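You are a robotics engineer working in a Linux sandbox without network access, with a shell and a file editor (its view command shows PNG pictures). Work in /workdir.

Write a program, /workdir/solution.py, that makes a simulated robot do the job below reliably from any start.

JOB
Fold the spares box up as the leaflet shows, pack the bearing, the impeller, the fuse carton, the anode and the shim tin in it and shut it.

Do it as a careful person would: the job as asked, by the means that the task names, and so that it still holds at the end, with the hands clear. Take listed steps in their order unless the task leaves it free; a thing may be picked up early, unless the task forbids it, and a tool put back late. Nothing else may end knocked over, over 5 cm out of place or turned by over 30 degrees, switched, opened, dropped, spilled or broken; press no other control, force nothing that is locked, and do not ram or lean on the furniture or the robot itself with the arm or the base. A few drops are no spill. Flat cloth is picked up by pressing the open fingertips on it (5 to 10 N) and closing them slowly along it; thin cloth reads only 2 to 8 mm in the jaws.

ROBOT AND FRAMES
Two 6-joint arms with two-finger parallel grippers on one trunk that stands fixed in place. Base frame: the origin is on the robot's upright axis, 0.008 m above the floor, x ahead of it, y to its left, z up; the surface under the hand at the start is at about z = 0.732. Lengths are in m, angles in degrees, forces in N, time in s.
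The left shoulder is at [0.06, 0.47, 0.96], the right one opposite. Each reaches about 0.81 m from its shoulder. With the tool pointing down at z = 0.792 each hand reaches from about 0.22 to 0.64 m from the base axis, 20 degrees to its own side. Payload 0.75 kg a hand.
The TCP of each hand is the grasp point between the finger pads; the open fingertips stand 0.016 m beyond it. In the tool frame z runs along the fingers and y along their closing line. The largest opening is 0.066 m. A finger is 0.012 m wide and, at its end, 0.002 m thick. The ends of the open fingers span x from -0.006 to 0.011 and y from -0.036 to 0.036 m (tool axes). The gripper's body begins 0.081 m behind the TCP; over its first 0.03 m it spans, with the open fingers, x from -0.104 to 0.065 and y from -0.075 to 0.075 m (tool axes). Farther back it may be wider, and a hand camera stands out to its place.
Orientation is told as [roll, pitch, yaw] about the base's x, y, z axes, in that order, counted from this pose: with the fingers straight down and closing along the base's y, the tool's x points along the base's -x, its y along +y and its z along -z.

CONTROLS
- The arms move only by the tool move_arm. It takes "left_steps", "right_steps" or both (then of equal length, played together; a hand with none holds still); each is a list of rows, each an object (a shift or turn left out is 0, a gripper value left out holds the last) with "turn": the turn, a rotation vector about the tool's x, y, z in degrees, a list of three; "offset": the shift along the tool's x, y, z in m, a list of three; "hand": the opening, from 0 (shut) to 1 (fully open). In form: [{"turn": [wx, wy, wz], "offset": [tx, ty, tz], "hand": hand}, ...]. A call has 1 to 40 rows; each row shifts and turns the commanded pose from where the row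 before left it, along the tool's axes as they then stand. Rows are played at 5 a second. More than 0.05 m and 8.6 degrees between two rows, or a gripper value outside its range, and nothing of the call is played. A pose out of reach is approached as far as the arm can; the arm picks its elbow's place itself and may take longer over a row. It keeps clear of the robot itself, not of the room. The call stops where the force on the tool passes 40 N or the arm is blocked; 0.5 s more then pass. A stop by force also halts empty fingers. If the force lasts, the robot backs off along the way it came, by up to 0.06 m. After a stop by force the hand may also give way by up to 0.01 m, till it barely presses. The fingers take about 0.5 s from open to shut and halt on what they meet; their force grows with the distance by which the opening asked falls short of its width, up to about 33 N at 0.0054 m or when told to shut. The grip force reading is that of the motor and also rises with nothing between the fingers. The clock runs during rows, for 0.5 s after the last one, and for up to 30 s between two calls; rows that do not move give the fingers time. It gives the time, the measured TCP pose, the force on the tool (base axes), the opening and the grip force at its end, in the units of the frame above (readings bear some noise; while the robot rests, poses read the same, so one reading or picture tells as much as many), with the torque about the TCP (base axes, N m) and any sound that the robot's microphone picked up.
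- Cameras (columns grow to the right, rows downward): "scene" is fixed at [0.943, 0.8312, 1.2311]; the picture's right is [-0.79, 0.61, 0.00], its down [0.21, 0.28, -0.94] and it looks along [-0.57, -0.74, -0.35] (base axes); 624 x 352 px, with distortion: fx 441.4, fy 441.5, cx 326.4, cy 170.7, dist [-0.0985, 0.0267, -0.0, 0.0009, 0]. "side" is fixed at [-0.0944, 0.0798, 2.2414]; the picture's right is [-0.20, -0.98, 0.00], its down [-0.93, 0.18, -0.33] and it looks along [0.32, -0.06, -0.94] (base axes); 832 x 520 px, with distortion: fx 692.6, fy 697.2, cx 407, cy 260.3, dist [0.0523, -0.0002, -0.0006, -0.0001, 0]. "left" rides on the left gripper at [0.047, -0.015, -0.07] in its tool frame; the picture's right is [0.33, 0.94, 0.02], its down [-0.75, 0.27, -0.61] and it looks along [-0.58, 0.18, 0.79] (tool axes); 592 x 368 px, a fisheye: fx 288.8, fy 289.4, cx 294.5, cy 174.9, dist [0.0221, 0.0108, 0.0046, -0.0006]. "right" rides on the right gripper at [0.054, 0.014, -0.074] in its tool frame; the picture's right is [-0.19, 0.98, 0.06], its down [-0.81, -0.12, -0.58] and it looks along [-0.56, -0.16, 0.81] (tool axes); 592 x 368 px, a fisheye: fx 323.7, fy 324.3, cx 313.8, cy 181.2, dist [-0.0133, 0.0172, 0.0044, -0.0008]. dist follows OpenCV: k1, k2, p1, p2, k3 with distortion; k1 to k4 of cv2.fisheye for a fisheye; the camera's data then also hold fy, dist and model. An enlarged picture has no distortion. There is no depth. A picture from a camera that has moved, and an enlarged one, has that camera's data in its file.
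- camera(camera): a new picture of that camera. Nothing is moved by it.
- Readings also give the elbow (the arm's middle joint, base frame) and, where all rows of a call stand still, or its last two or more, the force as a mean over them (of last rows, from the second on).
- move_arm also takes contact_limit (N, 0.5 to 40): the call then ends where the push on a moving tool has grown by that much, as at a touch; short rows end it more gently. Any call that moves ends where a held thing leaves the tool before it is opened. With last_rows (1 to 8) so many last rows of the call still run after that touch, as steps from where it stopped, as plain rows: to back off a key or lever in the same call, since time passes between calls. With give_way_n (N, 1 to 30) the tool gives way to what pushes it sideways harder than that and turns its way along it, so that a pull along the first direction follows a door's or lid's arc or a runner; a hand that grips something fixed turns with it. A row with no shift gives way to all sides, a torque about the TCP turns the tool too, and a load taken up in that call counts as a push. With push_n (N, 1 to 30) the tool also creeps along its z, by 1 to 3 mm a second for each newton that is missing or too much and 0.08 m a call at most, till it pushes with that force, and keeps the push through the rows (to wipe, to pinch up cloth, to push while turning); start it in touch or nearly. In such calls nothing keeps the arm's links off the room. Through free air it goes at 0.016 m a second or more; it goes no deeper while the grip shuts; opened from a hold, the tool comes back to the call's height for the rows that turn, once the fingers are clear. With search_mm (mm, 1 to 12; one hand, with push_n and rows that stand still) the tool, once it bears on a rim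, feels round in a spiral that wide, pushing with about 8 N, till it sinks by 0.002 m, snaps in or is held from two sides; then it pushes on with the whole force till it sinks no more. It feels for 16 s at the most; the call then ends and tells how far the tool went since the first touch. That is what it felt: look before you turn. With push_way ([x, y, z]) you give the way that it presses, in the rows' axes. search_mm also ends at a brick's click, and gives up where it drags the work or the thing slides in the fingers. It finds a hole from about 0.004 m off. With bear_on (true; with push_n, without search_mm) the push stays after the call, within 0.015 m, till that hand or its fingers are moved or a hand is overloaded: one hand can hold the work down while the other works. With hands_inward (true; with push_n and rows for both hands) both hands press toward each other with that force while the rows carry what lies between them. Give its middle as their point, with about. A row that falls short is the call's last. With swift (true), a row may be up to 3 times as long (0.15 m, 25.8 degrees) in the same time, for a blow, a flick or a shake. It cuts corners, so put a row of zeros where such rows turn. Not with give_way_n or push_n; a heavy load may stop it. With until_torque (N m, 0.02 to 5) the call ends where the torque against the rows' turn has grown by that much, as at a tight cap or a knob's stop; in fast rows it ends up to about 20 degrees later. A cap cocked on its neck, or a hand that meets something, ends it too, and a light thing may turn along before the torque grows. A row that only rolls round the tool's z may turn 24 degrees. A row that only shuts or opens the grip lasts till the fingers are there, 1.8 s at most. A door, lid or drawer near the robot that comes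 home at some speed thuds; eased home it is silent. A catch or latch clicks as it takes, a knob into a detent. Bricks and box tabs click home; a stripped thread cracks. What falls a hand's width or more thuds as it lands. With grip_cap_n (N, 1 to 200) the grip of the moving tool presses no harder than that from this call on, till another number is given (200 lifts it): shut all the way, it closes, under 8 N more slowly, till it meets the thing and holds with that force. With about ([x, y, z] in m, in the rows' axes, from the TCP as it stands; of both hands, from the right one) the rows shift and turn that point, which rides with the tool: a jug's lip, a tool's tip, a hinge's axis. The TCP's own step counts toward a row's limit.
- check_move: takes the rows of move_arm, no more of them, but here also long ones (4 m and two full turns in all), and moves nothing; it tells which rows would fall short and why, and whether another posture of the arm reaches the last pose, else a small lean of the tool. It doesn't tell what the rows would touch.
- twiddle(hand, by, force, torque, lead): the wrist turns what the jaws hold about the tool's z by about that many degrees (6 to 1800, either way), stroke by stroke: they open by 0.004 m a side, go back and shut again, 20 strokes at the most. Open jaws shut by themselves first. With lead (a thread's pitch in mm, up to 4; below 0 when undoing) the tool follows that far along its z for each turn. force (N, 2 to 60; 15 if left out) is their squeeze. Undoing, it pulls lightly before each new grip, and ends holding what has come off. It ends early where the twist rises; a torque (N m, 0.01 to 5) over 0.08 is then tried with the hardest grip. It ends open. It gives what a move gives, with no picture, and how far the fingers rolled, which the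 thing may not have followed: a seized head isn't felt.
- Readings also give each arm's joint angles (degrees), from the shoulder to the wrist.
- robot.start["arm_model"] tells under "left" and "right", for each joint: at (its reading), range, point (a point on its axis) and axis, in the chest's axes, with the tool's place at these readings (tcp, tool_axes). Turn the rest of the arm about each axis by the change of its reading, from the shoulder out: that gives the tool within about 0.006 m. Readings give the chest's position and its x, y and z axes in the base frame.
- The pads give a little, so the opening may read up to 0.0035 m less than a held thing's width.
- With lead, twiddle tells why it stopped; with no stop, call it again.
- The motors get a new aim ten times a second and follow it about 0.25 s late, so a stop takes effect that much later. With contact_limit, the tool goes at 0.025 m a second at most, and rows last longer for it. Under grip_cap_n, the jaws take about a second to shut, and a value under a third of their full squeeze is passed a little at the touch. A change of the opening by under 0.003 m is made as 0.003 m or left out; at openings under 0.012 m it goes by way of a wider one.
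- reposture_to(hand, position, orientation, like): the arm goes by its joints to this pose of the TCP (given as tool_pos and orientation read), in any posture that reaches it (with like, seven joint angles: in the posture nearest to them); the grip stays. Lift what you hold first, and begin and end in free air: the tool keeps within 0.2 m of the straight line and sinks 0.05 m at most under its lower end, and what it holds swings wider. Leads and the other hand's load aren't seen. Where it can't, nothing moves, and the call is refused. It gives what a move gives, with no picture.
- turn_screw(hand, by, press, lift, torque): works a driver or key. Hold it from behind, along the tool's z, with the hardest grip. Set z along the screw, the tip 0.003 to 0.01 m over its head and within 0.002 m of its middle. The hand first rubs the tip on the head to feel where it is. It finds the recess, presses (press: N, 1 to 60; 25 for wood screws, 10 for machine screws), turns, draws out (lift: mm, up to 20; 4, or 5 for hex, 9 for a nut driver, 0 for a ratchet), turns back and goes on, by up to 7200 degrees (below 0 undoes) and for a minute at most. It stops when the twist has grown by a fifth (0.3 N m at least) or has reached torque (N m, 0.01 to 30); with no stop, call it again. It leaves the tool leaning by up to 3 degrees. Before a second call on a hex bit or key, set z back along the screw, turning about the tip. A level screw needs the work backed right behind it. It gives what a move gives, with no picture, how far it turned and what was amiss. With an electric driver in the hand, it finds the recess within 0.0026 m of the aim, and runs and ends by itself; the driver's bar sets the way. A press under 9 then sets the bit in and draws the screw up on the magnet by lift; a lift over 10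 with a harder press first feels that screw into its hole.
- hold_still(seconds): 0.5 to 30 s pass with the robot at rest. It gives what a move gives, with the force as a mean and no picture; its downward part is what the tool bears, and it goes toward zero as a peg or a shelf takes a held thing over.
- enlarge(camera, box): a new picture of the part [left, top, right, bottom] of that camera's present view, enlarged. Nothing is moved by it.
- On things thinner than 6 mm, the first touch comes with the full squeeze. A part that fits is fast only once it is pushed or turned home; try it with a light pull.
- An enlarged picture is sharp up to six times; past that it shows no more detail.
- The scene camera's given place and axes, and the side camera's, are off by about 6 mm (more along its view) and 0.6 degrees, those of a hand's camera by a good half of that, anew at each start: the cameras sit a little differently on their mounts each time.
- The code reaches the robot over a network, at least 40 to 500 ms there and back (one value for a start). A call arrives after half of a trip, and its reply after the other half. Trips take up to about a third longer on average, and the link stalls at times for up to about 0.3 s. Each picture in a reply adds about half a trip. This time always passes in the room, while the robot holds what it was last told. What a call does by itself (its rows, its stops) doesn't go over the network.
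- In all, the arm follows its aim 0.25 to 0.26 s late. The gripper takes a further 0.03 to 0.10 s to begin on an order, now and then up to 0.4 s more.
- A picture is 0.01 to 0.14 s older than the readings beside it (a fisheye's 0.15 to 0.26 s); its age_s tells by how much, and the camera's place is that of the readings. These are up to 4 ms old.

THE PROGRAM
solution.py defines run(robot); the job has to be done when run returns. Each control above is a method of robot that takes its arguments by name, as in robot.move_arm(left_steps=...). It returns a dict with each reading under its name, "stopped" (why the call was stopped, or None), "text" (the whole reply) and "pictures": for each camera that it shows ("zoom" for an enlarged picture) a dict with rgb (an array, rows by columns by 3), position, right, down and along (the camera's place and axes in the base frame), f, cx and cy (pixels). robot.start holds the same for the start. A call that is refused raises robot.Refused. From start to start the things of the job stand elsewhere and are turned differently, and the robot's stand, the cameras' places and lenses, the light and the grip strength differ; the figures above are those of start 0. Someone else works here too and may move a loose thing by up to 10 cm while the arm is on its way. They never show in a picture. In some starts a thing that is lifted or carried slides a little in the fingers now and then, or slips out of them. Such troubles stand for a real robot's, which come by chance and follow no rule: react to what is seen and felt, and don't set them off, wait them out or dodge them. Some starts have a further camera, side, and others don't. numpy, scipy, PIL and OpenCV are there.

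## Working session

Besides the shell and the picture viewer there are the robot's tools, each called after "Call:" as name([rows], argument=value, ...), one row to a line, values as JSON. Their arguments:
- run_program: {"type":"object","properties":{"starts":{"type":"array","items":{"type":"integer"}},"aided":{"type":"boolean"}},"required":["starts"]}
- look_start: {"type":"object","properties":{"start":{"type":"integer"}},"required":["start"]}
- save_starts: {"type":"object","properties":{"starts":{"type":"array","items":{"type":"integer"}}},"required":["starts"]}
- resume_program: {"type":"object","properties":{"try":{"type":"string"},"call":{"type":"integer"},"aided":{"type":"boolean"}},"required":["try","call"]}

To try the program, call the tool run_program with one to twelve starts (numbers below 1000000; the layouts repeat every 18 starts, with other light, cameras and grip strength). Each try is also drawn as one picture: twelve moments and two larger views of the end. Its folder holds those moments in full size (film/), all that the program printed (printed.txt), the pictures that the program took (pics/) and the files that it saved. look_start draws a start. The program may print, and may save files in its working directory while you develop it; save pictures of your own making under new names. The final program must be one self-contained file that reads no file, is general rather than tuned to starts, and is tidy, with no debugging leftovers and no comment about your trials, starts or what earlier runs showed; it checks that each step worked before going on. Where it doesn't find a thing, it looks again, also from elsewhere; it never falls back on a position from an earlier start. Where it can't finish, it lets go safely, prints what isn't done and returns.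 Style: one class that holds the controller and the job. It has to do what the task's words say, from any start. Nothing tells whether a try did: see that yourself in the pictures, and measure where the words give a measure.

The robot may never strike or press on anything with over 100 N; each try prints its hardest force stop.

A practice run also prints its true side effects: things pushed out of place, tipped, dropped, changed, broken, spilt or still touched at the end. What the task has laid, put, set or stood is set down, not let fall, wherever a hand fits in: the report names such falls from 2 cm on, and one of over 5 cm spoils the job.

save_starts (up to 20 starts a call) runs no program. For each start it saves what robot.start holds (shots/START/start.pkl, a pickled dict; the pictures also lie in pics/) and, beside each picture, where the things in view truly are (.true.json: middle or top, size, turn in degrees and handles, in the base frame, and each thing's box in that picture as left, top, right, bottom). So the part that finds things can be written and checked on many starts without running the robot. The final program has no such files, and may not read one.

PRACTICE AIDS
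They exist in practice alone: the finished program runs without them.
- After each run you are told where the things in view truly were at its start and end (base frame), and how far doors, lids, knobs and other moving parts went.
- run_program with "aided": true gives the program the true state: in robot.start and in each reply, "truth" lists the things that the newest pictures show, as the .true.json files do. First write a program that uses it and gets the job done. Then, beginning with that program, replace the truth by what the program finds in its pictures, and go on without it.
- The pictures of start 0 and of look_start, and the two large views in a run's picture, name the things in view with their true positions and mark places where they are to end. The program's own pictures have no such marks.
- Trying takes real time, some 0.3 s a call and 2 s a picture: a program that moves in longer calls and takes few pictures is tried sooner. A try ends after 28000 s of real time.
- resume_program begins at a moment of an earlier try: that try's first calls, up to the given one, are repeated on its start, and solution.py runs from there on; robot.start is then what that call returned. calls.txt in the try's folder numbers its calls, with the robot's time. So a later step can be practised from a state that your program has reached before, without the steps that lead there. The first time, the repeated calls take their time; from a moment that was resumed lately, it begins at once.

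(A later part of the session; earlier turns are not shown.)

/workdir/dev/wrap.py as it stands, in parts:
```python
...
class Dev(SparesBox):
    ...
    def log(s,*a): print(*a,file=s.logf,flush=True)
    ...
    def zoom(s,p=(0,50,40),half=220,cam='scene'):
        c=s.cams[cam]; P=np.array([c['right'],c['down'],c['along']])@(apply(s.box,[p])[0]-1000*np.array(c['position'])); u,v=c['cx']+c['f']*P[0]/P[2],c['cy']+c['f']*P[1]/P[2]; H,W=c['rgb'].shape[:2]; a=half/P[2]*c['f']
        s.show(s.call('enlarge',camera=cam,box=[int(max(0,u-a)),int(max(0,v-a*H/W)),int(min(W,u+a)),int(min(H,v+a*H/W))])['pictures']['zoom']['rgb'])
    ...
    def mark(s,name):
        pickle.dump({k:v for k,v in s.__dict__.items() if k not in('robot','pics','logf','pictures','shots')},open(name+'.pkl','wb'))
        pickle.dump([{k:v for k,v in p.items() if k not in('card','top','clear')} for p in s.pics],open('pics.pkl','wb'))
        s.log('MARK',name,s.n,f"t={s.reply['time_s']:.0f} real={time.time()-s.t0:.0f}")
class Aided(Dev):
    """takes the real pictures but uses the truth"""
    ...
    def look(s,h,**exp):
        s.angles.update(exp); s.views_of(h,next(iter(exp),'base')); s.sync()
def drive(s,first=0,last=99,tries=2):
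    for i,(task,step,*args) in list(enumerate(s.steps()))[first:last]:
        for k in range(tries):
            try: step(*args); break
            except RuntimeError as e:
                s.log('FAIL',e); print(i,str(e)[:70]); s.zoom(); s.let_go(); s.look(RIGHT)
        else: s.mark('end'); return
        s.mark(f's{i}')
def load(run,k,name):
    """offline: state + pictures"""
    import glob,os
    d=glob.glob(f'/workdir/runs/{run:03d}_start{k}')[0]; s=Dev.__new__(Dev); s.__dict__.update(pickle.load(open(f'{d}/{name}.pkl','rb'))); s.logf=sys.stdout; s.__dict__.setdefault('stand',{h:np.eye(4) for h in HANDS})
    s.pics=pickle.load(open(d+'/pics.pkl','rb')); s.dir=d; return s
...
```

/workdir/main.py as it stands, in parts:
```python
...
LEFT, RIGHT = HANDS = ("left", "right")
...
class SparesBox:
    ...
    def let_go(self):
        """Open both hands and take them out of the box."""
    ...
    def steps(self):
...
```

```bash
cd /workdir && python3 - <<'EOF'
f='dev/wrap.py'; s=open(f).read()
s=s.replace("""        pickle.dump([{k:v for k,v in p.items() if k not in('card','top','clear')} for p in s.pics],open('pics.pkl','wb'))
""","""        if name=='end': pickle.dump([{k:v for k,v in p.items() if k not in('card','top','clear')} for p in s.pics],open('pics.pkl','wb'))
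""")
a=s.index('def drive('); b=s.index('def load(')
s=s[:a]+'''def drive(s,first=0,last=99,tries=2):
    try:
        for i,(task,step,*args) in list(enumerate(s.steps()))[first:last]:
            for k in range(tries):
                try: step(*args); break
                except RuntimeError as e:
                    s.log('FAIL',i,e); print(i,str(e)[:50]); s.zoom(); s.let_go(); s.look(RIGHT)
            else: return
            s.mark(f's{i}')
    except Exception: s.log(traceback.format_exc()); print(traceback.format_exc()[-200:])
    finally: s.mark('end')
'''+s[b:]
open(f,'w').write(s)
EOF
cat > solution.py <<'EOF'
import sys; sys.path.insert(0,'/workdir/dev')
from wrap import *
def run(robot): drive(Aided(robot))
EOF
```

```text
(no output)
```

Call:
run_program(starts=[0,2,3,5,6,9,13,14], aided=true)

```text
start 0: the program ran to its end; ended at 658 s after 262 calls; force stops 1, the hardest at 40 N; side effects: none; picture: runs/062_start0/film.png
truly, at the start (base frame, m): spares box middle [0.324, -0.24, 0.734], turned 0.0 degrees; bearing middle [0.648, 0.09, 0.743], turned 98.0 degrees; spares box inside top [0.324, -0.239, 0.735], turned 0.0 degrees; impeller middle [0.565, -0.542, 0.743], turned -150.0 degrees; fuse carton middle [0.34, -0.56, 0.742], turned -85.0 degrees; anode middle [0.478, -0.434, 0.742], turned 122.0 degrees; shim tin middle [0.453, 0.301, 0.742], turned -106.0 degrees; spares box wall top middle [0.325, -0.375, 0.734], turned to -0.0 degrees (shut 90.0, open 0.0); spares box inner wall middle [0.325, -0.402, 0.734], turned to -0.0 degrees (shut 90.0, open 0.0); spares box front wall middle [0.325, -0.347, 0.734], turned to -0.0 degrees (shut 90.0, open 0.0); spares box left front ear middle [0.204, -0.349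, 0.734], turned to -0.0 degrees (shut 90.0, open 0.0); spares box left side middle [0.203, -0.241, 0.734], turned to 0.0 degrees (shut 90.0, open 0.0); spares box right front ear middle [0.446, -0.347, 0.734], turned to -0.0 degrees (shut 90.0, open 0.0); spares box right side middle [0.445, -0.24, 0.734], turned to 0.0 degrees (shut 90.0, open 0.0); spares box back wall middle [0.323, -0.134, 0.734], turned to -0.0 degrees (shut 90.0, open 0.0); spares box left back ear middle [0.202, -0.136, 0.734], turned to 0.0 degrees (shut 90.0, open 0.0)
truly, at the end (base frame, m): spares box middle [0.344, 0.04, 0.734], turned 23.0 degrees; bearing middle [0.648, 0.09, 0.743], turned 98.0 degrees; spares box inside top [0.343, 0.041, 0.735], turned 23.0 degrees; impeller middle [0.565, -0.542, 0.743], turned -150.0 degrees; fuse carton middle [0.34, -0.56, 0.742], turned -85.0 degrees; anode middle [0.478, -0.434, 0.742], turned 122.0 degrees; shim tin middle [0.453, 0.301, 0.742], turned -106.0 degrees; spares box right side middle [0.438, 0.08, 0.758], turned to 77.0 degrees (shut 90.0, open 0.0); spares box left front ear middle [0.308, -0.076, 0.764], turned to 60.9 degrees (shut 90.0, open 0.0); spares box right back ear middle [0.397, 0.177, 0.757], turned to -1.6 degrees (shut 90.0, open 0.0); spares box inner wall middle [0.405, -0.104, 0.761], turned to 2.6 degrees (shut 90.0, open 0.0); spares box wall top middle [0.396, -0.082, 0.747], turned to 15.8 degrees (shut 90.0, open 0.0); spares box front wall middle [0.385, -0.057, 0.74], turned to 13.5 degrees (shut 90.0, open 0.0); spares box right front ear middle [0.451, -0.015, 0.763], turned to 61.5 degrees (shut 90.0, open 0.0); spares box left side middle [0.249, -0.001, 0.758], turned to 75.0 degrees (shut 90.0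, open 0.0); spares box back wall middle [0.302, 0.137, 0.734], turned to -0.0 degrees (shut 90.0, open 0.0)
truly, parts that move: spares box wall top turns from 90 (shut) to 0 (open) degrees: -0 at the start, -0 to 30.2 on the way, 15.8 at the end; spares box inner wall turns from 90 (shut) to 0 (open) degrees: -0 at the start, -0 to 15.1 on the way, 2.6 at the end; spares box front wall turns from 90 (shut) to 0 (open) degrees: -0 at the start, -0.1 to 54.9 on the way, 13.5 at the end; spares box left front ear turns from 90 (shut) to 0 (open) degrees: -0 at the start, -24.8 to 93.6 on the way, 60.9 at the end; spares box left side turns from 90 (shut) to 0 (open) degrees: 0 at the start, 0 to 145.4 on the way, 75 at the end; spares box right front ear turns from 90 (shut) to 0 (open) degrees: -0 at the start, -14.5 to 79.5 on the way, 61.5 at the end; spares box right side turns from 90 (shut) to 0 (open) degrees: 0 at the start, 0 to 141.6 on the way, 77 at the end; spares box back wall turns from 90 (shut) to 0 (open) degrees: -0 at the start, -0 to 0.2 on the way, -0 at the end
6 stopped in row 8 (right hand): the force on the to
6 the inner wall has not come down

start 2: the program ran to its end; ended at 767 s after 281 calls; force stops 0; side effects: none; picture: runs/062_start2/film.png
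truly, at the start (base frame, m): spares box middle [0.394, -0.063, 0.74], turned 30.0 degrees; bearing middle [0.489, 0.363, 0.749], turned 147.0 degrees; spares box inside top [0.393, -0.061, 0.741], turned 30.0 degrees; impeller middle [0.22, 0.459, 0.749], turned 40.0 degrees; fuse carton middle [0.537, -0.313, 0.748], turned -31.0 degrees; anode middle [0.707, -0.218, 0.748], turned -60.0 degrees; shim tin middle [0.672, -0.361, 0.748], turned 136.0 degrees; spares box lid middle [0.291, 0.117, 0.74], turned to 0.0 degrees (shut 90.0, open 0.0); spares box left front ear middle [0.342, -0.216, 0.74], turned to -0.0 degrees (shut 90.0, open 0.0); spares box left side middle [0.289, -0.123, 0.74], turned to 0.0 degrees (shut 90.0, open 0.0); spares box left lid wing middle [0.193, 0.065, 0.74], turned to 0.0 degrees (shut 90.0, open 0.0); spares box lid flap middle [0.244, 0.201, 0.74], turned to 0.0 degrees (shut 90.0, open 0.0); spares box back wall middle [0.341, 0.03, 0.74], turned to -0.0 degrees (shut 90.0, open 0.0); spares box right lid wing middle [0.386, 0.175, 0.74], turned to 0.0 degrees (shut 90.0, open 0.0); spares box left back ear middle [0.236, -0.031, 0.74], turned to 0.0 degrees (shut 90.0, open 0.0); spares box front wall middle [0.446, -0.155, 0.74], turned to -0.0 degrees (shut 90.0, open 0.0)
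truly, at the end (base frame, m): spares box middle [0.407, -0.018, 0.74], turned 23.0 degrees; bearing middle [0.489, 0.363, 0.749], turned 147.0 degrees; spares box inside top [0.406, -0.017, 0.741], turned 23.0 degrees; impeller middle [0.22, 0.459, 0.749], turned 40.0 degrees; fuse carton middle [0.537, -0.313, 0.748], turned -31.0 degrees; anode middle [0.707, -0.218, 0.748], turned -60.0 degrees; shim tin middle [0.672, -0.361, 0.748], turned 136.0 degrees; spares box right side middle [0.499, 0.022, 0.764], turned to 79.2 degrees (shut 90.0, open 0.0); spares box left front ear middle [0.373, -0.135, 0.769], turned to 58.0 degrees (shut 90.0, open 0.0); spares box right back ear middle [0.46, 0.12, 0.763], turned to -6.0 degrees (shut 90.0, open 0.0); spares box front wall middle [0.449, -0.115, 0.746], turned to 14.8 degrees (shut 90.0, open 0.0); spares box wall top middle [0.459, -0.14, 0.754], turned to 12.5 degrees (shut 90.0, open 0.0); spares box inner wall middle [0.469, -0.161, 0.767], turned to 2.0 degrees (shut 90.0, open 0.0); spares box left side middle [0.313, -0.059, 0.764], turned to 77.3 degrees (shut 90.0, open 0.0); spares box right front ear middle [0.513, -0.073, 0.769], turned to 61.4 degrees (shut 90.0, open 0.0); spares box back wall middle [0.364, 0.079, 0.74], turned to -0.0 degrees (shut 90.0, open 0.0)
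truly, parts that move: spares box lid turns from 90 (shut) to 0 (open) degrees: 0 at the start, -0.1 to 0 on the way, -0.1 at the end; spares box left front ear turns from 90 (shut) to 0 (open) degrees: -0 at the start, -35.6 to 91.9 on the way, 58 at the end; spares box left side turns from 90 (shut) to 0 (open) degrees: 0 at the start, 0 to 148.9 on the way, 77.3 at the end; spares box left lid wing turns from 90 (shut) to 0 (open) degrees: 0 at the start, 0 to 0.1 on the way, 0.1 at the end; spares box lid flap turns from 90 (shut) to 0 (open) degrees: 0 at the start, 0 to 0 on the way, 0 at the end; spares box back wall turns from 90 (shut) to 0 (open) degrees: -0 at the start, -0 to 0.1 on the way, -0 at the end; spares box right lid wing turns from 90 (shut) to 0 (open) degrees: 0 at the start, 0 to 0 on the way, 0 at the end; spares box left back ear turns from 90 (shut) to 0 (open) degrees: 0 at the start, -35.6 to 0 on the way, -15.6 at the end
6 the inner wall has not come down
6 the inner wall has not come down

start 3: the program ran to its end; ended at 780 s after 315 calls; force stops 0; side effects: none; picture: runs/062_start3/film.png
truly, at the start (base frame, m): spares box middle [0.415, 0.009, 0.735], turned 35.0 degrees; bearing middle [0.433, 0.349, 0.744], turned 124.0 degrees; spares box inside top [0.414, 0.011, 0.737], turned 35.0 degrees; impeller middle [0.564, -0.253, 0.744], turned -74.0 degrees; fuse carton middle [0.646, -0.128, 0.744], turned 37.0 degrees; anode middle [0.257, 0.433, 0.743], turned -125.0 degrees; shim tin middle [0.657, -0.245, 0.744], turned -173.0 degrees; spares box right lid wing middle [0.383, 0.245, 0.735], turned to 0.0 degrees (shut 90.0, open 0.0); spares box lid middle [0.294, 0.178, 0.735], turned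 to 0.0 degrees (shut 90.0, open 0.0); spares box right back ear middle [0.452, 0.166, 0.735], turned to 0.0 degrees (shut 90.0, open 0.0); spares box back wall middle [0.353, 0.096, 0.735], turned to -0.0 degrees (shut 90.0, open 0.0); spares box lid flap middle [0.238, 0.257, 0.735], turned to 0.0 degrees (shut 90.0, open 0.0); spares box right side middle [0.513, 0.08, 0.735], turned to 0.0 degrees (shut 90.0, open 0.0); spares box left lid wing middle [0.202, 0.116, 0.735], turned to 0.0 degrees (shut 90.0, open 0.0); leaflet middle [0.653, 0.119, 0.867], turned -53.0 degrees; spares box left back ear middle [0.255, 0.025, 0.735], turned to 0.0 degrees (shut 90.0, open 0.0)
truly, at the end (base frame, m): spares box middle [0.361, 0.039, 0.736], turned 17.0 degrees; bearing middle [0.433, 0.349, 0.744], turned 124.0 degrees; spares box inside top [0.36, 0.04, 0.737], turned 17.0 degrees; impeller middle [0.564, -0.253, 0.744], turned -74.0 degrees; fuse carton middle [0.646, -0.128, 0.744], turned 37.0 degrees; anode middle [0.257, 0.433, 0.743], turned -125.0 degrees; shim tin middle [0.657, -0.245, 0.744], turned -173.0 degrees; spares box right side middle [0.458, 0.068, 0.76], turned to 79.2 degrees (shut 90.0, open 0.0); spares box left front ear middle [0.314, -0.071, 0.765], turned to 61.8 degrees (shut 90.0, open 0.0); spares box right back ear middle [0.432, 0.17, 0.759], turned to -10.2 degrees (shut 90.0, open 0.0); spares box inner wall middle [0.405, -0.109, 0.764], turned to 15.7 degrees (shut 90.0, open 0.0); spares box wall top middle [0.399, -0.088, 0.748], turned to 9.0 degrees (shut 90.0, open 0.0); spares box front wall middle [0.391, -0.062, 0.741], turned to 13.3 degrees (shut 90.0, open 0.0); spares box left side middle [0.263, 0.01, 0.76],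 turned to 77.5 degrees (shut 90.0, open 0.0); spares box right front ear middle [0.46, -0.028, 0.764], turned to 61.2 degrees (shut 90.0, open 0.0); spares box back wall middle [0.33, 0.141, 0.736], turned to -0.0 degrees (shut 90.0, open 0.0)
truly, parts that move: spares box right lid wing turns from 90 (shut) to 0 (open) degrees: 0 at the start, 0 to 0.1 on the way, 0.1 at the end; spares box lid turns from 90 (shut) to 0 (open) degrees: 0 at the start, -0.1 to 0.1 on the way, -0 at the end; spares box right back ear turns from 90 (shut) to 0 (open) degrees: 0 at the start, -27.9 to 0 on the way, -10.2 at the end; spares box back wall turns from 90 (shut) to 0 (open) degrees: -0 at the start, -0.3 to 0.1 on the way, -0 at the end; spares box lid flap turns from 90 (shut) to 0 (open) degrees: 0 at the start, 0 to 0 on the way, 0 at the end; spares box right side turns from 90 (shut) to 0 (open) degrees: 0 at the start, 0 to 146.9 on the way, 79.2 at the end; spares box left lid wing turns from 90 (shut) to 0 (open) degrees: 0 at the start, 0 to 0.1 on the way, 0.1 at the end; spares box left back ear turns from 90 (shut) to 0 (open) degrees: 0 at the start, -42.7 to 0 on the way, -20.7 at the end
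6 the inner wall has not come down
6 the inner wall has not come down

start 5: the program ran to its end; ended at 493 s after 180 calls; force stops 2, the hardest at 40 N; side effects: none; picture: runs/062_start5/film.png
truly, at the start (base frame, m): spares box middle [0.363, -0.234, 0.747], turned 7.0 degrees; bearing middle [0.649, -0.389, 0.756], turned 46.0 degrees; spares box inside top [0.363, -0.232, 0.749], turned 7.0 degrees; impeller middle [0.48, 0.186, 0.756], turned -111.0 degrees; fuse carton middle [0.401, 0.303, 0.756], turned 103.0 degrees; anode middle [0.519, -0.41, 0.755], turned -55.0 degrees; shim tin middle [0.447, -0.488, 0.756], turned 22.0 degrees; spares box lid middle [0.338, -0.028, 0.747], turned to 0.0 degrees (shut 90.0, open 0.0); spares box lid flap middle [0.326, 0.068, 0.747], turned to 0.0 degrees (shut 90.0, open 0.0); spares box left lid wing middle [0.227, -0.039, 0.747], turned to 0.0 degrees (shut 90.0, open 0.0); spares box back wall middle [0.35, -0.128, 0.747], turned to -0.0 degrees (shut 90.0, open 0.0); spares box right lid wing middle [0.447, -0.011, 0.747], turned to 0.0 degrees (shut 90.0, open 0.0); spares box left back ear middle [0.23, -0.144, 0.747], turned to 0.0 degrees (shut 90.0, open 0.0); spares box inner wall middle [0.383, -0.394, 0.747], turned to -0.0 degrees (shut 90.0, open 0.0); spares box right back ear middle [0.47, -0.114, 0.747], turned to 0.0 degrees (shut 90.0, open 0.0); spares box wall top middle [0.38, -0.367, 0.747], turned to -0.0 degrees (shut 90.0, open 0.0)
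truly, at the end (base frame, m): spares box middle [0.398, -0.183, 0.747], turned 24.0 degrees; bearing middle [0.649, -0.389, 0.756], turned 46.0 degrees; spares box inside top [0.397, -0.182, 0.749], turned 24.0 degrees; impeller middle [0.48, 0.186, 0.756], turned -111.0 degrees; fuse carton middle [0.401, 0.303, 0.756], turned 103.0 degrees; anode middle [0.519, -0.41, 0.755], turned -55.0 degrees; shim tin middle [0.447, -0.488, 0.756], turned 22.0 degrees; spares box left front ear middle [0.345, -0.324, 0.771], turned to -17.2 degrees (shut 90.0, open 0.0); spares box left side middle [0.309, -0.223, 0.772], turned to 87.6 degrees (shut 90.0, open 0.0); spares box front wall middle [0.442, -0.28, 0.747], turned to 0.1 degrees (shut 90.0, open 0.0); spares box back wall middle [0.354, -0.086, 0.747], turned to -0.0 degrees (shut 90.0, open 0.0); spares box wall top middle [0.453, -0.306, 0.747], turned to 0.0 degrees (shut 90.0, open 0.0); spares box inner wall middle [0.464, -0.33, 0.747], turned to 0.0 degrees (shut 90.0, open 0.0); spares box right back ear middle [0.449, -0.044, 0.771], turned to -4.4 degrees (shut 90.0, open 0.0); spares box left back ear middle [0.259, -0.131, 0.771], turned to -17.2 degrees (shut 90.0, open 0.0); spares box right side middle [0.491, -0.142, 0.771], turned to 78.4 degrees (shut 90.0, open 0.0)
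truly, parts that move: spares box lid turns from 90 (shut) to 0 (open) degrees: 0 at the start, -0.2 to 0.1 on the way, -0.1 at the end; spares box lid flap turns from 90 (shut) to 0 (open) degrees: 0 at the start, 0 to 0 on the way, -0 at the end; spares box left lid wing turns from 90 (shut) to 0 (open) degrees: 0 at the start, 0 to 0 on the way, 0 at the end; spares box back wall turns from 90 (shut) to 0 (open) degrees: -0 at the start, -0.2 to 0.1 on the way, -0 at the end; spares box right lid wing turns from 90 (shut) to 0 (open) degrees: 0 at the start, 0 to 0 on the way, 0 at the end; spares box left back ear turns from 90 (shut) to 0 (open) degrees: 0 at the start, -39 to 0.1 on the way, -17.2 at the end; spares box inner wall turns from 90 (shut) to 0 (open) degrees: -0 at the start, -0 to -0 on the way, 0 at the end; spares box right back ear turns from 90 (shut) to 0 (open) degrees: 0 at the start, -16.9 to 0 on the way, -4.4 at the end
2 stopped in row 22 (right hand): the force on the t
2 stopped in row 18 (right hand): the force on the t

start 6: the program ran to its end; ended at 680 s after 241 calls; force stops 0; side effects: none; picture: runs/062_start6/film.png
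truly, at the start (base frame, m): spares box middle [0.365, -0.108, 0.75], turned 14.0 degrees; bearing middle [0.356, -0.343, 0.759], turned -179.0 degrees; spares box inside top [0.364, -0.106, 0.751], turned 14.0 degrees; impeller middle [0.464, 0.384, 0.759], turned -5.0 degrees; fuse carton middle [0.505, -0.292, 0.758], turned 50.0 degrees; anode middle [0.504, -0.368, 0.758], turned -78.0 degrees; shim tin middle [0.583, 0.241, 0.759], turned 171.0 degrees; spares box lid middle [0.315, 0.093, 0.75], turned to 0.0 degrees (shut 90.0, open 0.0); spares box back wall middle [0.339, -0.005, 0.75], turned to -0.0 degrees (shut 90.0, open 0.0); spares box right lid wing middle [0.422, 0.123, 0.75], turned to 0.0 degrees (shut 90.0, open 0.0); spares box lid flap middle [0.292, 0.187, 0.75], turned to 0.0 degrees (shut 90.0, open 0.0); spares box right back ear middle [0.457, 0.024, 0.75], turned to 0.0 degrees (shut 90.0, open 0.0); spares box left lid wing middle [0.207, 0.07, 0.75], turned to 0.0 degrees (shut 90.0, open 0.0); spares box left back ear middle [0.222, -0.034, 0.75], turned to 0.0 degrees (shut 90.0, open 0.0); spares box left side middle [0.247, -0.137, 0.75], turned to 0.0 degrees (shut 90.0, open 0.0); spares box left front ear middle [0.273, -0.241, 0.75], turned to -0.0 degrees (shut 90.0, open 0.0)
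truly, at the end (base frame, m): spares box middle [0.38, -0.096, 0.75], turned 15.0 degrees; bearing middle [0.356, -0.343, 0.759], turned -179.0 degrees; spares box inside top [0.38, -0.095, 0.752], turned 15.0 degrees; impeller middle [0.464, 0.384, 0.759], turned -5.0 degrees; fuse carton middle [0.506, -0.293, 0.758], turned 49.0 degrees; anode middle [0.504, -0.368, 0.758], turned -78.0 degrees; shim tin middle [0.583, 0.241, 0.759], turned 171.0 degrees; spares box left front ear middle [0.33, -0.205, 0.779], turned to 60.4 degrees (shut 90.0, open 0.0); spares box back wall middle [0.353, 0.006, 0.75], turned to 0.0 degrees (shut 90.0, open 0.0); spares box front wall middle [0.407, -0.199, 0.752], turned to 4.2 degrees (shut 90.0, open 0.0); spares box left side middle [0.283, -0.122, 0.774], turned to 80.1 degrees (shut 90.0, open 0.0); spares box wall top middle [0.414, -0.226, 0.755], turned to 23.9 degrees (shut 90.0, open 0.0); spares box inner wall middle [0.42, -0.249, 0.769], turned to 2.4 degrees (shut 90.0, open 0.0); spares box right back ear middle [0.454, 0.032, 0.773], turned to -1.2 degrees (shut 90.0, open 0.0); spares box right front ear middle [0.48, -0.166, 0.781], turned to 61.9 degrees (shut 90.0, open 0.0); spares box left back ear middle [0.244, -0.026, 0.772], turned to -29.3 degrees (shut 90.0, open 0.0)
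truly, parts that move: spares box lid turns from 90 (shut) to 0 (open) degrees: 0 at the start, -0.1 to 0 on the way, -0 at the end; spares box back wall turns from 90 (shut) to 0 (open) degrees: -0 at the start, -0 to 0.3 on the way, 0 at the end; spares box right lid wing turns from 90 (shut) to 0 (open) degrees: 0 at the start, 0 to 0 on the way, 0 at the end; spares box lid flap turns from 90 (shut) to 0 (open) degrees: 0 at the start, 0 to 0 on the way, 0 at the end; spares box right back ear turns from 90 (shut) to 0 (open) degrees: 0 at the start, -7.8 to 0 on the way, -1.2 at the end; spares box left lid wing turns from 90 (shut) to 0 (open) degrees: 0 at the start, 0 to 0.1 on the way, 0.1 at the end; spares box left back ear turns from 90 (shut) to 0 (open) degrees: 0 at the start, -62.4 to 0.6 on the way, -29.3 at the end; spares box left side turns from 90 (shut) to 0 (open) degrees: 0 at the start, 0 to 156 on the way, 80.1 at the end
5 the front wall has not stayed up
5 the front wall has not stayed up

start 9: the program ran to its end; ended at 840 s after 371 calls; force stops 1, the hardest at 40 N; side effects: none; picture: runs/062_start9/film.png
truly, at the start (base frame, m): spares box middle [0.381, -0.103, 0.743], turned 21.0 degrees; bearing middle [0.384, -0.399, 0.752], turned 77.0 degrees; spares box inside top [0.38, -0.101, 0.744], turned 21.0 degrees; impeller middle [0.495, -0.364, 0.752], turned 123.0 degrees; fuse carton middle [0.675, -0.428, 0.751], turned -122.0 degrees; anode middle [0.54, 0.221, 0.751], turned 127.0 degrees; shim tin middle [0.339, 0.292, 0.752], turned -120.0 degrees; spares box lid middle [0.308, 0.091, 0.743], turned to 0.0 degrees (shut 90.0, open 0.0); spares box back wall middle [0.343, -0.003, 0.743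], turned to -0.0 degrees (shut 90.0, open 0.0); spares box inner wall middle [0.438, -0.254, 0.743], turned to -0.0 degrees (shut 90.0, open 0.0); spares box right lid wing middle [0.411, 0.133, 0.743], turned to 0.0 degrees (shut 90.0, open 0.0); spares box wall top middle [0.428, -0.228, 0.743], turned to -0.0 degrees (shut 90.0, open 0.0); spares box left front ear middle [0.305, -0.246, 0.743], turned to -0.0 degrees (shut 90.0, open 0.0); spares box right back ear middle [0.457, 0.039, 0.743], turned to 0.0 degrees (shut 90.0, open 0.0); spares box front wall middle [0.418, -0.202, 0.743], turned to -0.0 degrees (shut 90.0, open 0.0); spares box lid flap middle [0.274, 0.182, 0.743], turned to 0.0 degrees (shut 90.0, open 0.0)
truly, at the end (base frame, m): spares box middle [0.409, -0.107, 0.743], turned 16.0 degrees; bearing middle [0.384, -0.399, 0.752], turned 77.0 degrees; spares box inside top [0.408, -0.106, 0.745], turned 16.0 degrees; impeller middle [0.495, -0.364, 0.752], turned 123.0 degrees; fuse carton middle [0.675, -0.428, 0.751], turned -122.0 degrees; anode middle [0.54, 0.221, 0.751], turned 127.0 degrees; shim tin middle [0.339, 0.292, 0.752], turned -120.0 degrees; spares box left front ear middle [0.363, -0.216, 0.772], turned to 63.3 degrees (shut 90.0, open 0.0); spares box back wall middle [0.379, -0.005, 0.743], turned to -0.0 degrees (shut 90.0, open 0.0); spares box front wall middle [0.438, -0.209, 0.745], turned to 5.7 degrees (shut 90.0, open 0.0); spares box inner wall middle [0.453, -0.258, 0.762], turned to 19.1 degrees (shut 90.0, open 0.0); spares box wall top middle [0.446, -0.236, 0.749], turned to 7.3 degrees (shut 90.0, open 0.0); spares box right back ear middle [0.48, 0.023, 0.766], turned to -1.1 degrees (shut 90.0, open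 0.0); spares box left side middle [0.312, -0.135, 0.767], turned to 80.5 degrees (shut 90.0, open 0.0); spares box left back ear middle [0.271, -0.041, 0.765], turned to -30.7 degrees (shut 90.0, open 0.0); spares box right side middle [0.509, -0.078, 0.767], turned to 72.5 degrees (shut 90.0, open 0.0)
truly, parts that move: spares box lid turns from 90 (shut) to 0 (open) degrees: 0 at the start, -0.1 to 0.2 on the way, 0 at the end; spares box back wall turns from 90 (shut) to 0 (open) degrees: -0 at the start, -0.6 to 0.1 on the way, -0 at the end; spares box inner wall turns from 90 (shut) to 0 (open) degrees: -0 at the start, -0.1 to 45.7 on the way, 19.1 at the end; spares box right lid wing turns from 90 (shut) to 0 (open) degrees: 0 at the start, 0 to 0 on the way, 0 at the end; spares box wall top turns from 90 (shut) to 0 (open) degrees: -0 at the start, -0 to 25.1 on the way, 7.3 at the end; spares box left front ear turns from 90 (shut) to 0 (open) degrees: -0 at the start, -61 to 63.3 on the way, 63.3 at the end; spares box right back ear turns from 90 (shut) to 0 (open) degrees: 0 at the start, -10.2 to 0.1 on the way, -1.1 at the end; spares box front wall turns from 90 (shut) to 0 (open) degrees: -0 at the start, -0.1 to 5.7 on the way, 5.7 at the end
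2 stopped in row 22 (right hand): the force on the t
5 the front wall has not stayed up
5 the front wall has not stayed up

start 13: the program ran to its end; ended at 775 s after 349 calls; force stops 0; side effects: none; picture: runs/062_start13/film.png
truly, at the start (base frame, m): spares box middle [0.337, -0.239, 0.74], turned -4.0 degrees; bearing middle [0.487, -0.49, 0.748], turned -27.0 degrees; spares box inside top [0.337, -0.237, 0.741], turned -4.0 degrees; impeller middle [0.608, 0.17, 0.749], turned -86.0 degrees; fuse carton middle [0.359, -0.588, 0.748], turned -35.0 degrees; anode middle [0.65, -0.524, 0.748], turned -44.0 degrees; shim tin middle [0.502, 0.162, 0.748], turned 143.0 degrees; spares box lid middle [0.351, -0.032, 0.74], turned to 0.0 degrees (shut 90.0, open 0.0); spares box lid flap middle [0.357, 0.064, 0.74], turned to 0.0 degrees (shut 90.0, open 0.0); spares box right lid wing middle [0.461, -0.036, 0.74], turned to 0.0 degrees (shut 90.0, open 0.0); spares box left lid wing middle [0.24, -0.022, 0.74], turned to 0.0 degrees (shut 90.0, open 0.0); spares box back wall middle [0.344, -0.133, 0.74], turned to -0.0 degrees (shut 90.0, open 0.0); spares box inner wall middle [0.326, -0.4, 0.74], turned to -0.0 degrees (shut 90.0, open 0.0); spares box wall top middle [0.328, -0.373, 0.74], turned to -0.0 degrees (shut 90.0, open 0.0); spares box right front ear middle [0.451, -0.354, 0.74], turned to -0.0 degrees (shut 90.0, open 0.0); spares box front wall middle [0.33, -0.345, 0.74], turned to -0.0 degrees (shut 90.0, open 0.0)
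truly, at the end (base frame, m): spares box middle [0.353, -0.2, 0.74], turned 27.0 degrees; bearing middle [0.487, -0.49, 0.748], turned -27.0 degrees; spares box inside top [0.353, -0.199, 0.741], turned 27.0 degrees; impeller middle [0.608, 0.17, 0.749], turned -86.0 degrees; fuse carton middle [0.359, -0.588, 0.748], turned -35.0 degrees; anode middle [0.65, -0.524, 0.748], turned -44.0 degrees; shim tin middle [0.502, 0.162, 0.748], turned 143.0 degrees; spares box left front ear middle [0.328, -0.316, 0.768], turned to 61.5 degrees (shut 90.0, open 0.0); spares box right side middle [0.444, -0.154, 0.764], turned to 76.9 degrees (shut 90.0, open 0.0); spares box right back ear middle [0.397, -0.059, 0.763], turned to -1.9 degrees (shut 90.0, open 0.0); spares box inner wall middle [0.423, -0.337, 0.773], turned to 2.8 degrees (shut 90.0, open 0.0); spares box wall top middle [0.413, -0.317, 0.756], turned to 16.9 degrees (shut 90.0, open 0.0); spares box front wall middle [0.401, -0.294, 0.747], turned to 17.6 degrees (shut 90.0, open 0.0); spares box back wall middle [0.305, -0.105, 0.74], turned to -0.0 degrees (shut 90.0, open 0.0); spares box left side middle [0.264, -0.246, 0.764], turned to 80.2 degrees (shut 90.0, open 0.0); spares box right front ear middle [0.464, -0.247, 0.769], turned to 61.4 degrees (shut 90.0, open 0.0)
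truly, parts that move: spares box lid turns from 90 (shut) to 0 (open) degrees: 0 at the start, -0.2 to 0 on the way, -0.1 at the end; spares box lid flap turns from 90 (shut) to 0 (open) degrees: 0 at the start, 0 to 0 on the way, 0 at the end; spares box right lid wing turns from 90 (shut) to 0 (open) degrees: 0 at the start, 0 to 0.1 on the way, 0.1 at the end; spares box left lid wing turns from 90 (shut) to 0 (open) degrees: 0 at the start, 0 to 0.1 on the way, 0.1 at the end; spares box back wall turns from 90 (shut) to 0 (open) degrees: -0 at the start, -0.1 to 0.2 on the way, -0 at the end; spares box inner wall turns from 90 (shut) to 0 (open) degrees: -0 at the start, -0.9 to 14.1 on the way, 2.8 at the end; spares box wall top turns from 90 (shut) to 0 (open) degrees: -0 at the start, -0 to 35.2 on the way, 16.9 at the end; spares box right front ear turns from 90 (shut) to 0 (open) degrees: -0 at the start, -14.9 to 81.2 on the way, 61.4 at the end
5 the wall top does not come off the top
6 the inner wall has not come down
6 the inner wall has not come down

start 14: the program ran to its end; ended at 525 s after 206 calls; force stops 1, the hardest at 40 N; side effects: none; picture: runs/062_start14/film.png
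truly, at the start (base frame, m): spares box middle [0.351, -0.215, 0.739], turned 31.0 degrees; bearing middle [0.356, 0.142, 0.748], turned 124.0 degrees; spares box inside top [0.35, -0.213, 0.74], turned 31.0 degrees; impeller middle [0.533, -0.561, 0.748], turned 11.0 degrees; fuse carton middle [0.428, -0.506, 0.747], turned -129.0 degrees; anode middle [0.505, -0.468, 0.747], turned -39.0 degrees; shim tin middle [0.299, 0.193, 0.748], turned -72.0 degrees; spares box lid middle [0.245, -0.037, 0.739], turned to -0.0 degrees (shut 90.0, open 0.0); spares box right lid wing middle [0.339, 0.023, 0.739], turned to 0.0 degrees (shut 90.0, open 0.0); spares box lid flap middle [0.196, 0.046, 0.739], turned to 0.0 degrees (shut 90.0, open 0.0); spares box back wall middle [0.297, -0.123, 0.739], turned to -0.0 degrees (shut 90.0, open 0.0); spares box right back ear middle [0.401, -0.062, 0.739], turned to 0.0 degrees (shut 90.0, open 0.0); spares box left lid wing middle [0.148, -0.091, 0.739], turned to 0.0 degrees (shut 90.0, open 0.0); spares box left back ear middle [0.193, -0.186, 0.739], turned to 0.0 degrees (shut 90.0, open 0.0); spares box right side middle [0.455, -0.153, 0.739], turned to 0.0 degrees (shut 90.0, open 0.0); spares box left front ear middle [0.302, -0.369, 0.739], turned to -0.0 degrees (shut 90.0, open 0.0)
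truly, at the end (base frame, m): spares box middle [0.359, -0.217, 0.739], turned 39.0 degrees; bearing middle [0.356, 0.142, 0.748], turned 124.0 degrees; spares box inside top [0.358, -0.216, 0.741], turned 39.0 degrees; impeller middle [0.533, -0.561, 0.748], turned 11.0 degrees; fuse carton middle [0.428, -0.506, 0.747], turned -129.0 degrees; anode middle [0.505, -0.468, 0.747], turned -39.0 degrees; shim tin middle [0.299, 0.193, 0.748], turned -72.0 degrees; spares box back wall middle [0.293, -0.135, 0.739], turned to -0.0 degrees (shut 90.0, open 0.0); spares box left front ear middle [0.333, -0.376, 0.747], turned to 0.1 degrees (shut 90.0, open 0.0); spares box right back ear middle [0.379, -0.066, 0.76], turned to -7.0 degrees (shut 90.0, open 0.0); spares box front wall middle [0.426, -0.3, 0.739], turned to 0.1 degrees (shut 90.0, open 0.0); spares box right side middle [0.443, -0.15, 0.761], turned to 64.6 degrees (shut 90.0, open 0.0); spares box wall top middle [0.443, -0.322, 0.739], turned to 0.2 degrees (shut 90.0, open 0.0); spares box inner wall middle [0.46, -0.343, 0.739], turned to 0.2 degrees (shut 90.0, open 0.0); spares box left side middle [0.266, -0.292, 0.748], turned to 20.2 degrees (shut 90.0, open 0.0); spares box left back ear middle [0.2, -0.21, 0.747], turned to -0.8 degrees (shut 90.0, open 0.0)
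truly, parts that move: spares box lid turns from 90 (shut) to 0 (open) degrees: -0 at the start, -0.4 to 1.4 on the way, 0 at the end; spares box right lid wing turns from 90 (shut) to 0 (open) degrees: 0 at the start, 0 to 0 on the way, 0 at the end; spares box lid flap turns from 90 (shut) to 0 (open) degrees: 0 at the start, 0 to 0 on the way, -0 at the end; spares box back wall turns from 90 (shut) to 0 (open) degrees: -0 at the start, -0 to 5.6 on the way, -0 at the end; spares box right back ear turns from 90 (shut) to 0 (open) degrees: 0 at the start, -19.8 to 0 on the way, -7 at the end; spares box left lid wing turns from 90 (shut) to 0 (open) degrees: 0 at the start, 0 to 0 on the way, 0 at the end; spares box left back ear turns from 90 (shut) to 0 (open) degrees: 0 at the start, -0.9 to 5.3 on the way, -0.8 at the end; spares box right side turns from 90 (shut) to 0 (open) degrees: 0 at the start, 0 to 116.3 on the way, 64.6 at the end
2 the near side has not stayed up
2 stopped in row 5 (right hand): the force on the to
```

```bash
cd /workdir && for k in 0 6; do echo "== $k"; dev/lg 62 $k 0 9999 'front|FAIL|MARK|feel|prise' | grep -v travel | awk '/MARK s2/{p=1} p' | cut -c1-110 | head -48; done
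```

```text
== 0
MARK s2 159 t=402 real=343
173 l fold_front_ear/hold [26 51 5] w66 N0 P0
177 r fold_front_ear [29 -103 76] w66 N0 P2 ffe62 fs72 @4,0,-1,0
MARK s3 182 t=465 real=415
184 r fold_front_ear [-28 -103 81] w66 N0 P1 nfe61
MARK s4 189 t=488 real=445
194 r prise/press [-21 -158 -2] w66 N0 P22
195 r prise/press [-21 -158 -2] w66 N0 P27
196 r prise/grip [-20 -157 -2] w58 N10 P26 @5,3,-1,1
197 r raise_front_wall/prise [-20 -152 17] w51 N5 P22 iw15 wt30
198 r prise/grip [-19 -152 19] w56 N0 P-2 wt9 iw0
199 r raise_front_wall/prise [-19 -162 3] w64 N0 P2 @5,6,-1,1
209 l raise_front_wall/hold [27 49 6] w66 N0 P1
213 r raise_front_wall/feel_height [0 -200 5] w40 N0 P4
214 r feel_height/press [-1 -199 -1] w40 N0 P7
215 r raise_front_wall [-2 -130 70] w40 N0 P27 iw5 wt20 fw55 fs67 nfe73 ffe72 ns67
216 r raise_front_wall [-1 -186 108] w40 N0 P2 iw3 wt16 fw40 nfe62
MARK s5 222 t=569 real=526
224 l roll_front_wall [98 25 29] w66 N0 P1
226 l roll_front_wall/press [94 24 29] w2 N32 P12 fw26 @-1,5,-1,-1
228 r roll_front_wall [-90 -53 56] w66 N0 P13 ns69
229 r roll_front_wall [-86 -53 58] w66 N0 P20 ns74
230 r roll_front_wall [-70 -48 58] w52 N0 P39 fs90 ns91 fw2 ffe62 @5,9,-1,-2 stopped in row 8 40 N
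FAIL 6 stopped in row 8 40 N
243 l roll_front_wall [98 25 27] w66 N0 P-1
245 l roll_front_wall/press [95 24 28] w2 N33 P10
247 r roll_front_wall [-91 -52 55] w66 N0 P0
248 r roll_front_wall [-89 -49 45] w66 N0 P-1
249 r roll_front_wall [-79 -44 30] w45 N4 P0 ns92 fw0
250 r roll_front_wall [-53 -73 15] w30 N0 P3 nfe86 fw6 ns77
251 r roll_front_wall [-54 -74 15] w6 N33 P2 nfe94 @2,7,-1,-1
252 r roll_front_wall [-52 -78 14] w2 N33 P2 nfe90 @3,5,-1,0
253 r roll_front_wall/grip [-51 -81 13] w30 N0 P3 nfe74
FAIL 6 the inner wall has not come down
MARK end 262 t=658 real=638
== 6
MARK s2 146 t=421 real=351
160 l fold_front_ear/hold [-4 48 6] w66 N0 P-0
164 r fold_front_ear [31 -102 78] w66 N0 P-4 ffe62 fs73
MARK s3 169 t=495 real=427
171 r fold_front_ear [-26 -103 78] w66 N0 P-2 nfe60 ns80
MARK s4 176 t=518 real=455
182 r prise/press [-1 -157 -2] w66 N0 P22
183 r prise/press [-1 -157 -2] w66 N0 P26
184 r prise/grip [-1 -159 -2] w57 N9 P26 @3,2,-1,0
185 r raise_front_wall/prise [0 -151 17] w50 N0 P16 wt9 iw2 @3,5,-1,0 (lost)
188 r prise/grip [2 -148 18] w53 N0 P-7 @4,9,-1,0
189 r raise_front_wall/prise [1 -156 2] w65 N0 P0 @4,12,-1,0
199 l raise_front_wall/hold [-1 50 6] w66 N0 P1
203 r raise_front_wall/feel_height [-1 -194 2] w41 N0 P0
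204 r feel_height/press [-3 -195 -1] w42 N0 P4
205 r feel_height/press [-3 -195 -1] w42 N1 P7
206 r raise_front_wall [-1 -121 76] w39 N0 P-0 wt24 fw3
207 r raise_front_wall [1 -184 110] w39 N0 P1 @4,0,-1,1
FAIL 5 the front wall has not stayed up
222 l raise_front_wall/hold [-1 50 4] w66 N0 P-0
226 r raise_front_wall/feel_height [-2 -195 4] w40 N0 P3
227 r feel_height/press [-4 -195 -1] w40 N1 P6
228 r raise_front_wall [-1 -121 75] w40 N0 P27
229 r raise_front_wall [-1 -183 110] w40 N0 P2
FAIL 5 the front wall has not stayed up
MARK end 241 t=680 real=618
```

```bash
cd /workdir && for k in 5 9 14; do echo "== $k"; dev/lg 62 $k 0 9999 'fold_side |carry|drag|FAIL|MARK|feel|hold/press' | grep -v travel | awk '/MARK s2/{exit} 1' | cut -c1-120 | head -40; done
```

```text
== 5
MARK s0 76 t=223 real=167
78 r drag/hold [-4 98 5] w66 N0 P-1
79 r hold/press [-6 97 -1] w66 N0 P5
80 r hold/press [-6 97 -1] w66 N0 P11
81 r make_room/drag [-6 131 -1] w66 N0 P8 @-0,33,-3,-1
82 r drag/rise [-6 110 76] w66 N0 P-3 @2,7,-3,-0
103 l hold/press [-15 51 4] w66 N0 P19
104 l hold/press [-15 49 4] w66 N0 P21 @1,-4,-3,0
106 r fold_side/feel_height [114 -34 3] w64 N0 P0
107 r feel_height/press [113 -34 0] w64 N0 P7
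108 r fold_side [39 -33 20] w65 N2 P19 fs139 ffe-7 fbe-7 @-1,-6,-3,-1
110 r fold_side [81 -36 69] w64 N0 P0 fs79 ffe-4 fbe-4
MARK s1 116 t=335 real=274
121 r make_room/carry [97 45 28] w64 N0 P-1
123 r make_room/carry [88 73 27] w2 N33 P-1 @11,1,-3,17
124 r carry/grip [96 46 26] w50 N0 P-3 fs79 @1,1,-3,-1
147 l hold/press [15 49 4] w66 N0 P16 @0,-4,-3,-0
148 l hold/press [15 47 4] w66 N0 P22 @0,-6,-3,-0
150 r fold_side/feel_height [-116 -59 3] w66 N0 P-5
151 r feel_height/press [-117 -59 1] w66 N0 P1
152 r feel_height/press [-116 -59 0] w66 N0 P6
153 r fold_side [-29 -58 19] w66 N1 P23 nfe-27 ns146 nbe-27 @6,-6,-3,1 stopped in row 22 40 N
FAIL 2 stopped in row 22 40 N
166 l hold/press [15 50 4] w66 N0 P17 @-0,-5,-3,-0
167 l hold/press [15 49 4] w66 N0 P21
169 r fold_side/feel_height [-77 -57 4] w66 N0 P1
170 r feel_height/press [-78 -57 1] w66 N0 P6
171 r fold_side [-31 -57 19] w66 N0 P23 nfe-39 ns149 nbe-39 stopped in row 18 40 N
FAIL 2 stopped in row 18 40 N
MARK end 180 t=493 real=434
== 9
MARK s0 86 t=233 real=171
88 r drag/hold [-41 34 5] w66 N0 P2
89 r hold/press [-42 33 0] w66 N0 P8
90 r make_room/drag [-60 24 -1] w65 N0 P2 @-12,-8,-2,0
91 r drag/rise [-45 28 76] w66 N0 P1 @2,-1,-2,0
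149 r hold/press [-13 -56 2] w65 N0 P18
150 r hold/press [-13 -56 2] w64 N0 P21
152 l fold_side/feel_height [115 58 5] w66 N0 P1
153 l feel_height/press [115 57 3] w66 N0 P8
154 l fold_side [39 55 24] w66 N0 P9 fbe-4 fs137 ffe-4
156 l fold_side [80 57 69] w66 N0 P-4 fbe-1 fs76 ffe-1
MARK s1 162 t=384 real=316
179 l hold/press [15 51 3] w66 N0 P18 @5,-3,-2,1
180 l hold/press [15 50 3] w66 N0 P21
182 r fold_side/feel_height [-115 -58 2] w66 N0 P-7
183 r feel_height/press [-114 -58 1] w65 N0 P1
184 r feel_height/press [-114 -58 1] w64 N0 P6 @6,-5,-2,1
185 r fold_side [-31 -58 20] w66 N2 P20 nfe-19 ns143 nbe-19 @10,-5,-2,2 stopped in row 22 40 N
FAIL 2 stopped in row 22 40 N
198 l hold/press [17 51 3] w66 N0 P17 @4,-1,-2,1
199 l hold/press [17 50 3] w66 N0 P22
201 r fold_side/feel_height [-80 -57 3] w66 N0 P-0
202 r feel_height/press [-79 -57 1] w65 N0 P7
203 r fold_side [-30 -58 20] w66 N2 P16 nfe-30 ns148 nbe-30 @6,-3,-2,1
205 r fold_side [-83 -59 70] w66 N0 P3 nfe-29 ns87 nbe-31
== 14
MARK s0 75 t=212 real=160
77 r drag/hold [-12 101 5] w66 N0 P-0
78 r hold/press [-12 101 4] w66 N0 P10
79 r make_room/drag [-21 162 4] w66 N0 P10 @-1,42,-2,-0
80 r drag/rise [-15 108 75] w66 N0 P3 @16,-22,-2,-0
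108 l hold/press [23 54 3] w66 N0 P23
110 r fold_side/feel_height [115 -57 5] w64 N0 P1
111 r feel_height/press [115 -57 3] w64 N2 P9
112 r fold_side [45 -60 27] w66 N5 P26 fs116 fbe-20 @-2,-0,-2,-1
114 r fold_side [80 -58 71] w64 N0 P2 fs65 fbe-7 @-4,-1,-2,-2
MARK s1 120 t=327 real=271
123 r make_room/carry [96 43 28] w64 N0 P4
125 r make_room/carry [93 56 29] w2 N27 P1 fs91 @8,-7,-1,9
126 r carry/grip [97 45 25] w50 N0 P-4 fs66 @2,-1,-2,-5
135 r make_room/carry [97 44 27] w66 N0 P-1
137 r make_room/carry [102 39 33] w2 N27 P3 fs92 bw6 nbe5 @16,-23,9,6 tilt7
138 r carry/grip [98 42 24] w50 N0 P-5 fs67 bw-0 nbe1 @10,-26,-2,0
139 r carry/rise [99 45 75] w50 N0 P-4 fs65 @8,-27,-2,-1
166 l hold/press [12 52 5] w66 N0 P20 @2,-3,-2,1
167 l hold/press [12 51 5] w66 N0 P22 @2,-5,-2,1
171 r fold_side/feel_height [-106 -48 41] w64 N0 P217
172 r feel_height/press [-104 -48 41] w64 N0 P220
173 r fold_side [-104 -47 41] w64 N0 P265 right hand out of reach, approached as far as the arm can: row 1 (row 1: the a
175 r fold_side [-109 -32 114] w64 N0 P432
FAIL 2 the near side has not stayed up
191 l hold/press [14 51 5] w66 N0 P19 @2,-2,-2,0
192 l hold/press [14 49 5] w66 N0 P21 @2,-5,-2,0
193 l hold/press [14 49 5] w66 N0 P22
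195 r fold_side/feel_height [-117 -33 3] w64 N0 P-4
196 r feel_height/press [-116 -33 1] w64 N1 P4
197 r fold_side [-109 -34 2] w66 N0 P94 ns21 stopped in row 5 40 N
FAIL 2 stopped in row 5 40 N
MARK end 206 t=525 real=464
```

```bash
cd /workdir && sed -n '/^160 /,/^175 /p;/^190 /,/^198 /p' runs/062_start14/log.txt | cut -c1-330; sed -n '168,172p' runs/062_start14/calls.txt | cut -c1-400
```

```text
190 l fold_side/hold [15 54  5] w66 N0 P-0  @3,1,-2,0
191 l hold/press [14 51  5] w66 N0 P19  @2,-2,-2,0
192 l hold/press [14 49  5] w66 N0 P21  @2,-5,-2,0
193 l hold/press [14 49  5] w66 N0 P22  @2,-5,-2,0
194 r fold_side/travel [-116  -34   70] w64 N0 P-0  @2,-5,-2,0
195 r fold_side/feel_height [-117  -33    3] w64 N0 P-4  @2,-5,-2,0
196 r feel_height/press [-116  -33    1] w64 N1 P4  @2,-5,-2,0
197 r fold_side [-109  -34    2] w66 N0 P94 ns21 @3,-4,-2,0 stopped in row 5 (right hand): the force on the tool passed its limit at 40 N (the readings are from after the stop); the commanded pose is now the me
FAIL 2 stopped in row 5 (right hand): the force on the tool passed its limit at 40 N (the readings are from after the stop); the commanded pose is now the measured one
199 l let_go/rise [15 50 95] w66 N0 P10  @3,-4,-2,0
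200 r let_go/rise [-108  -34   78] w66 N0 P24  @8,-7,-2,0
201 r travel/anchor [-107  -35   81] w0 N0 P0  @8,-7,-2,0
202 r view/travel [ 43 -49 143] w66 N0 P2  @8,-7,-2,0
204 r view/travel [-48 -99 116] w66 N0 P-2  @8,-7,-2,0
MARK end 206 t=525 real=464
168 450.8 s reposture_to
169 452.9 s move_arm
170 454.0 s move_arm
171 455.9 s move_arm
172 457.1 s move_arm
```

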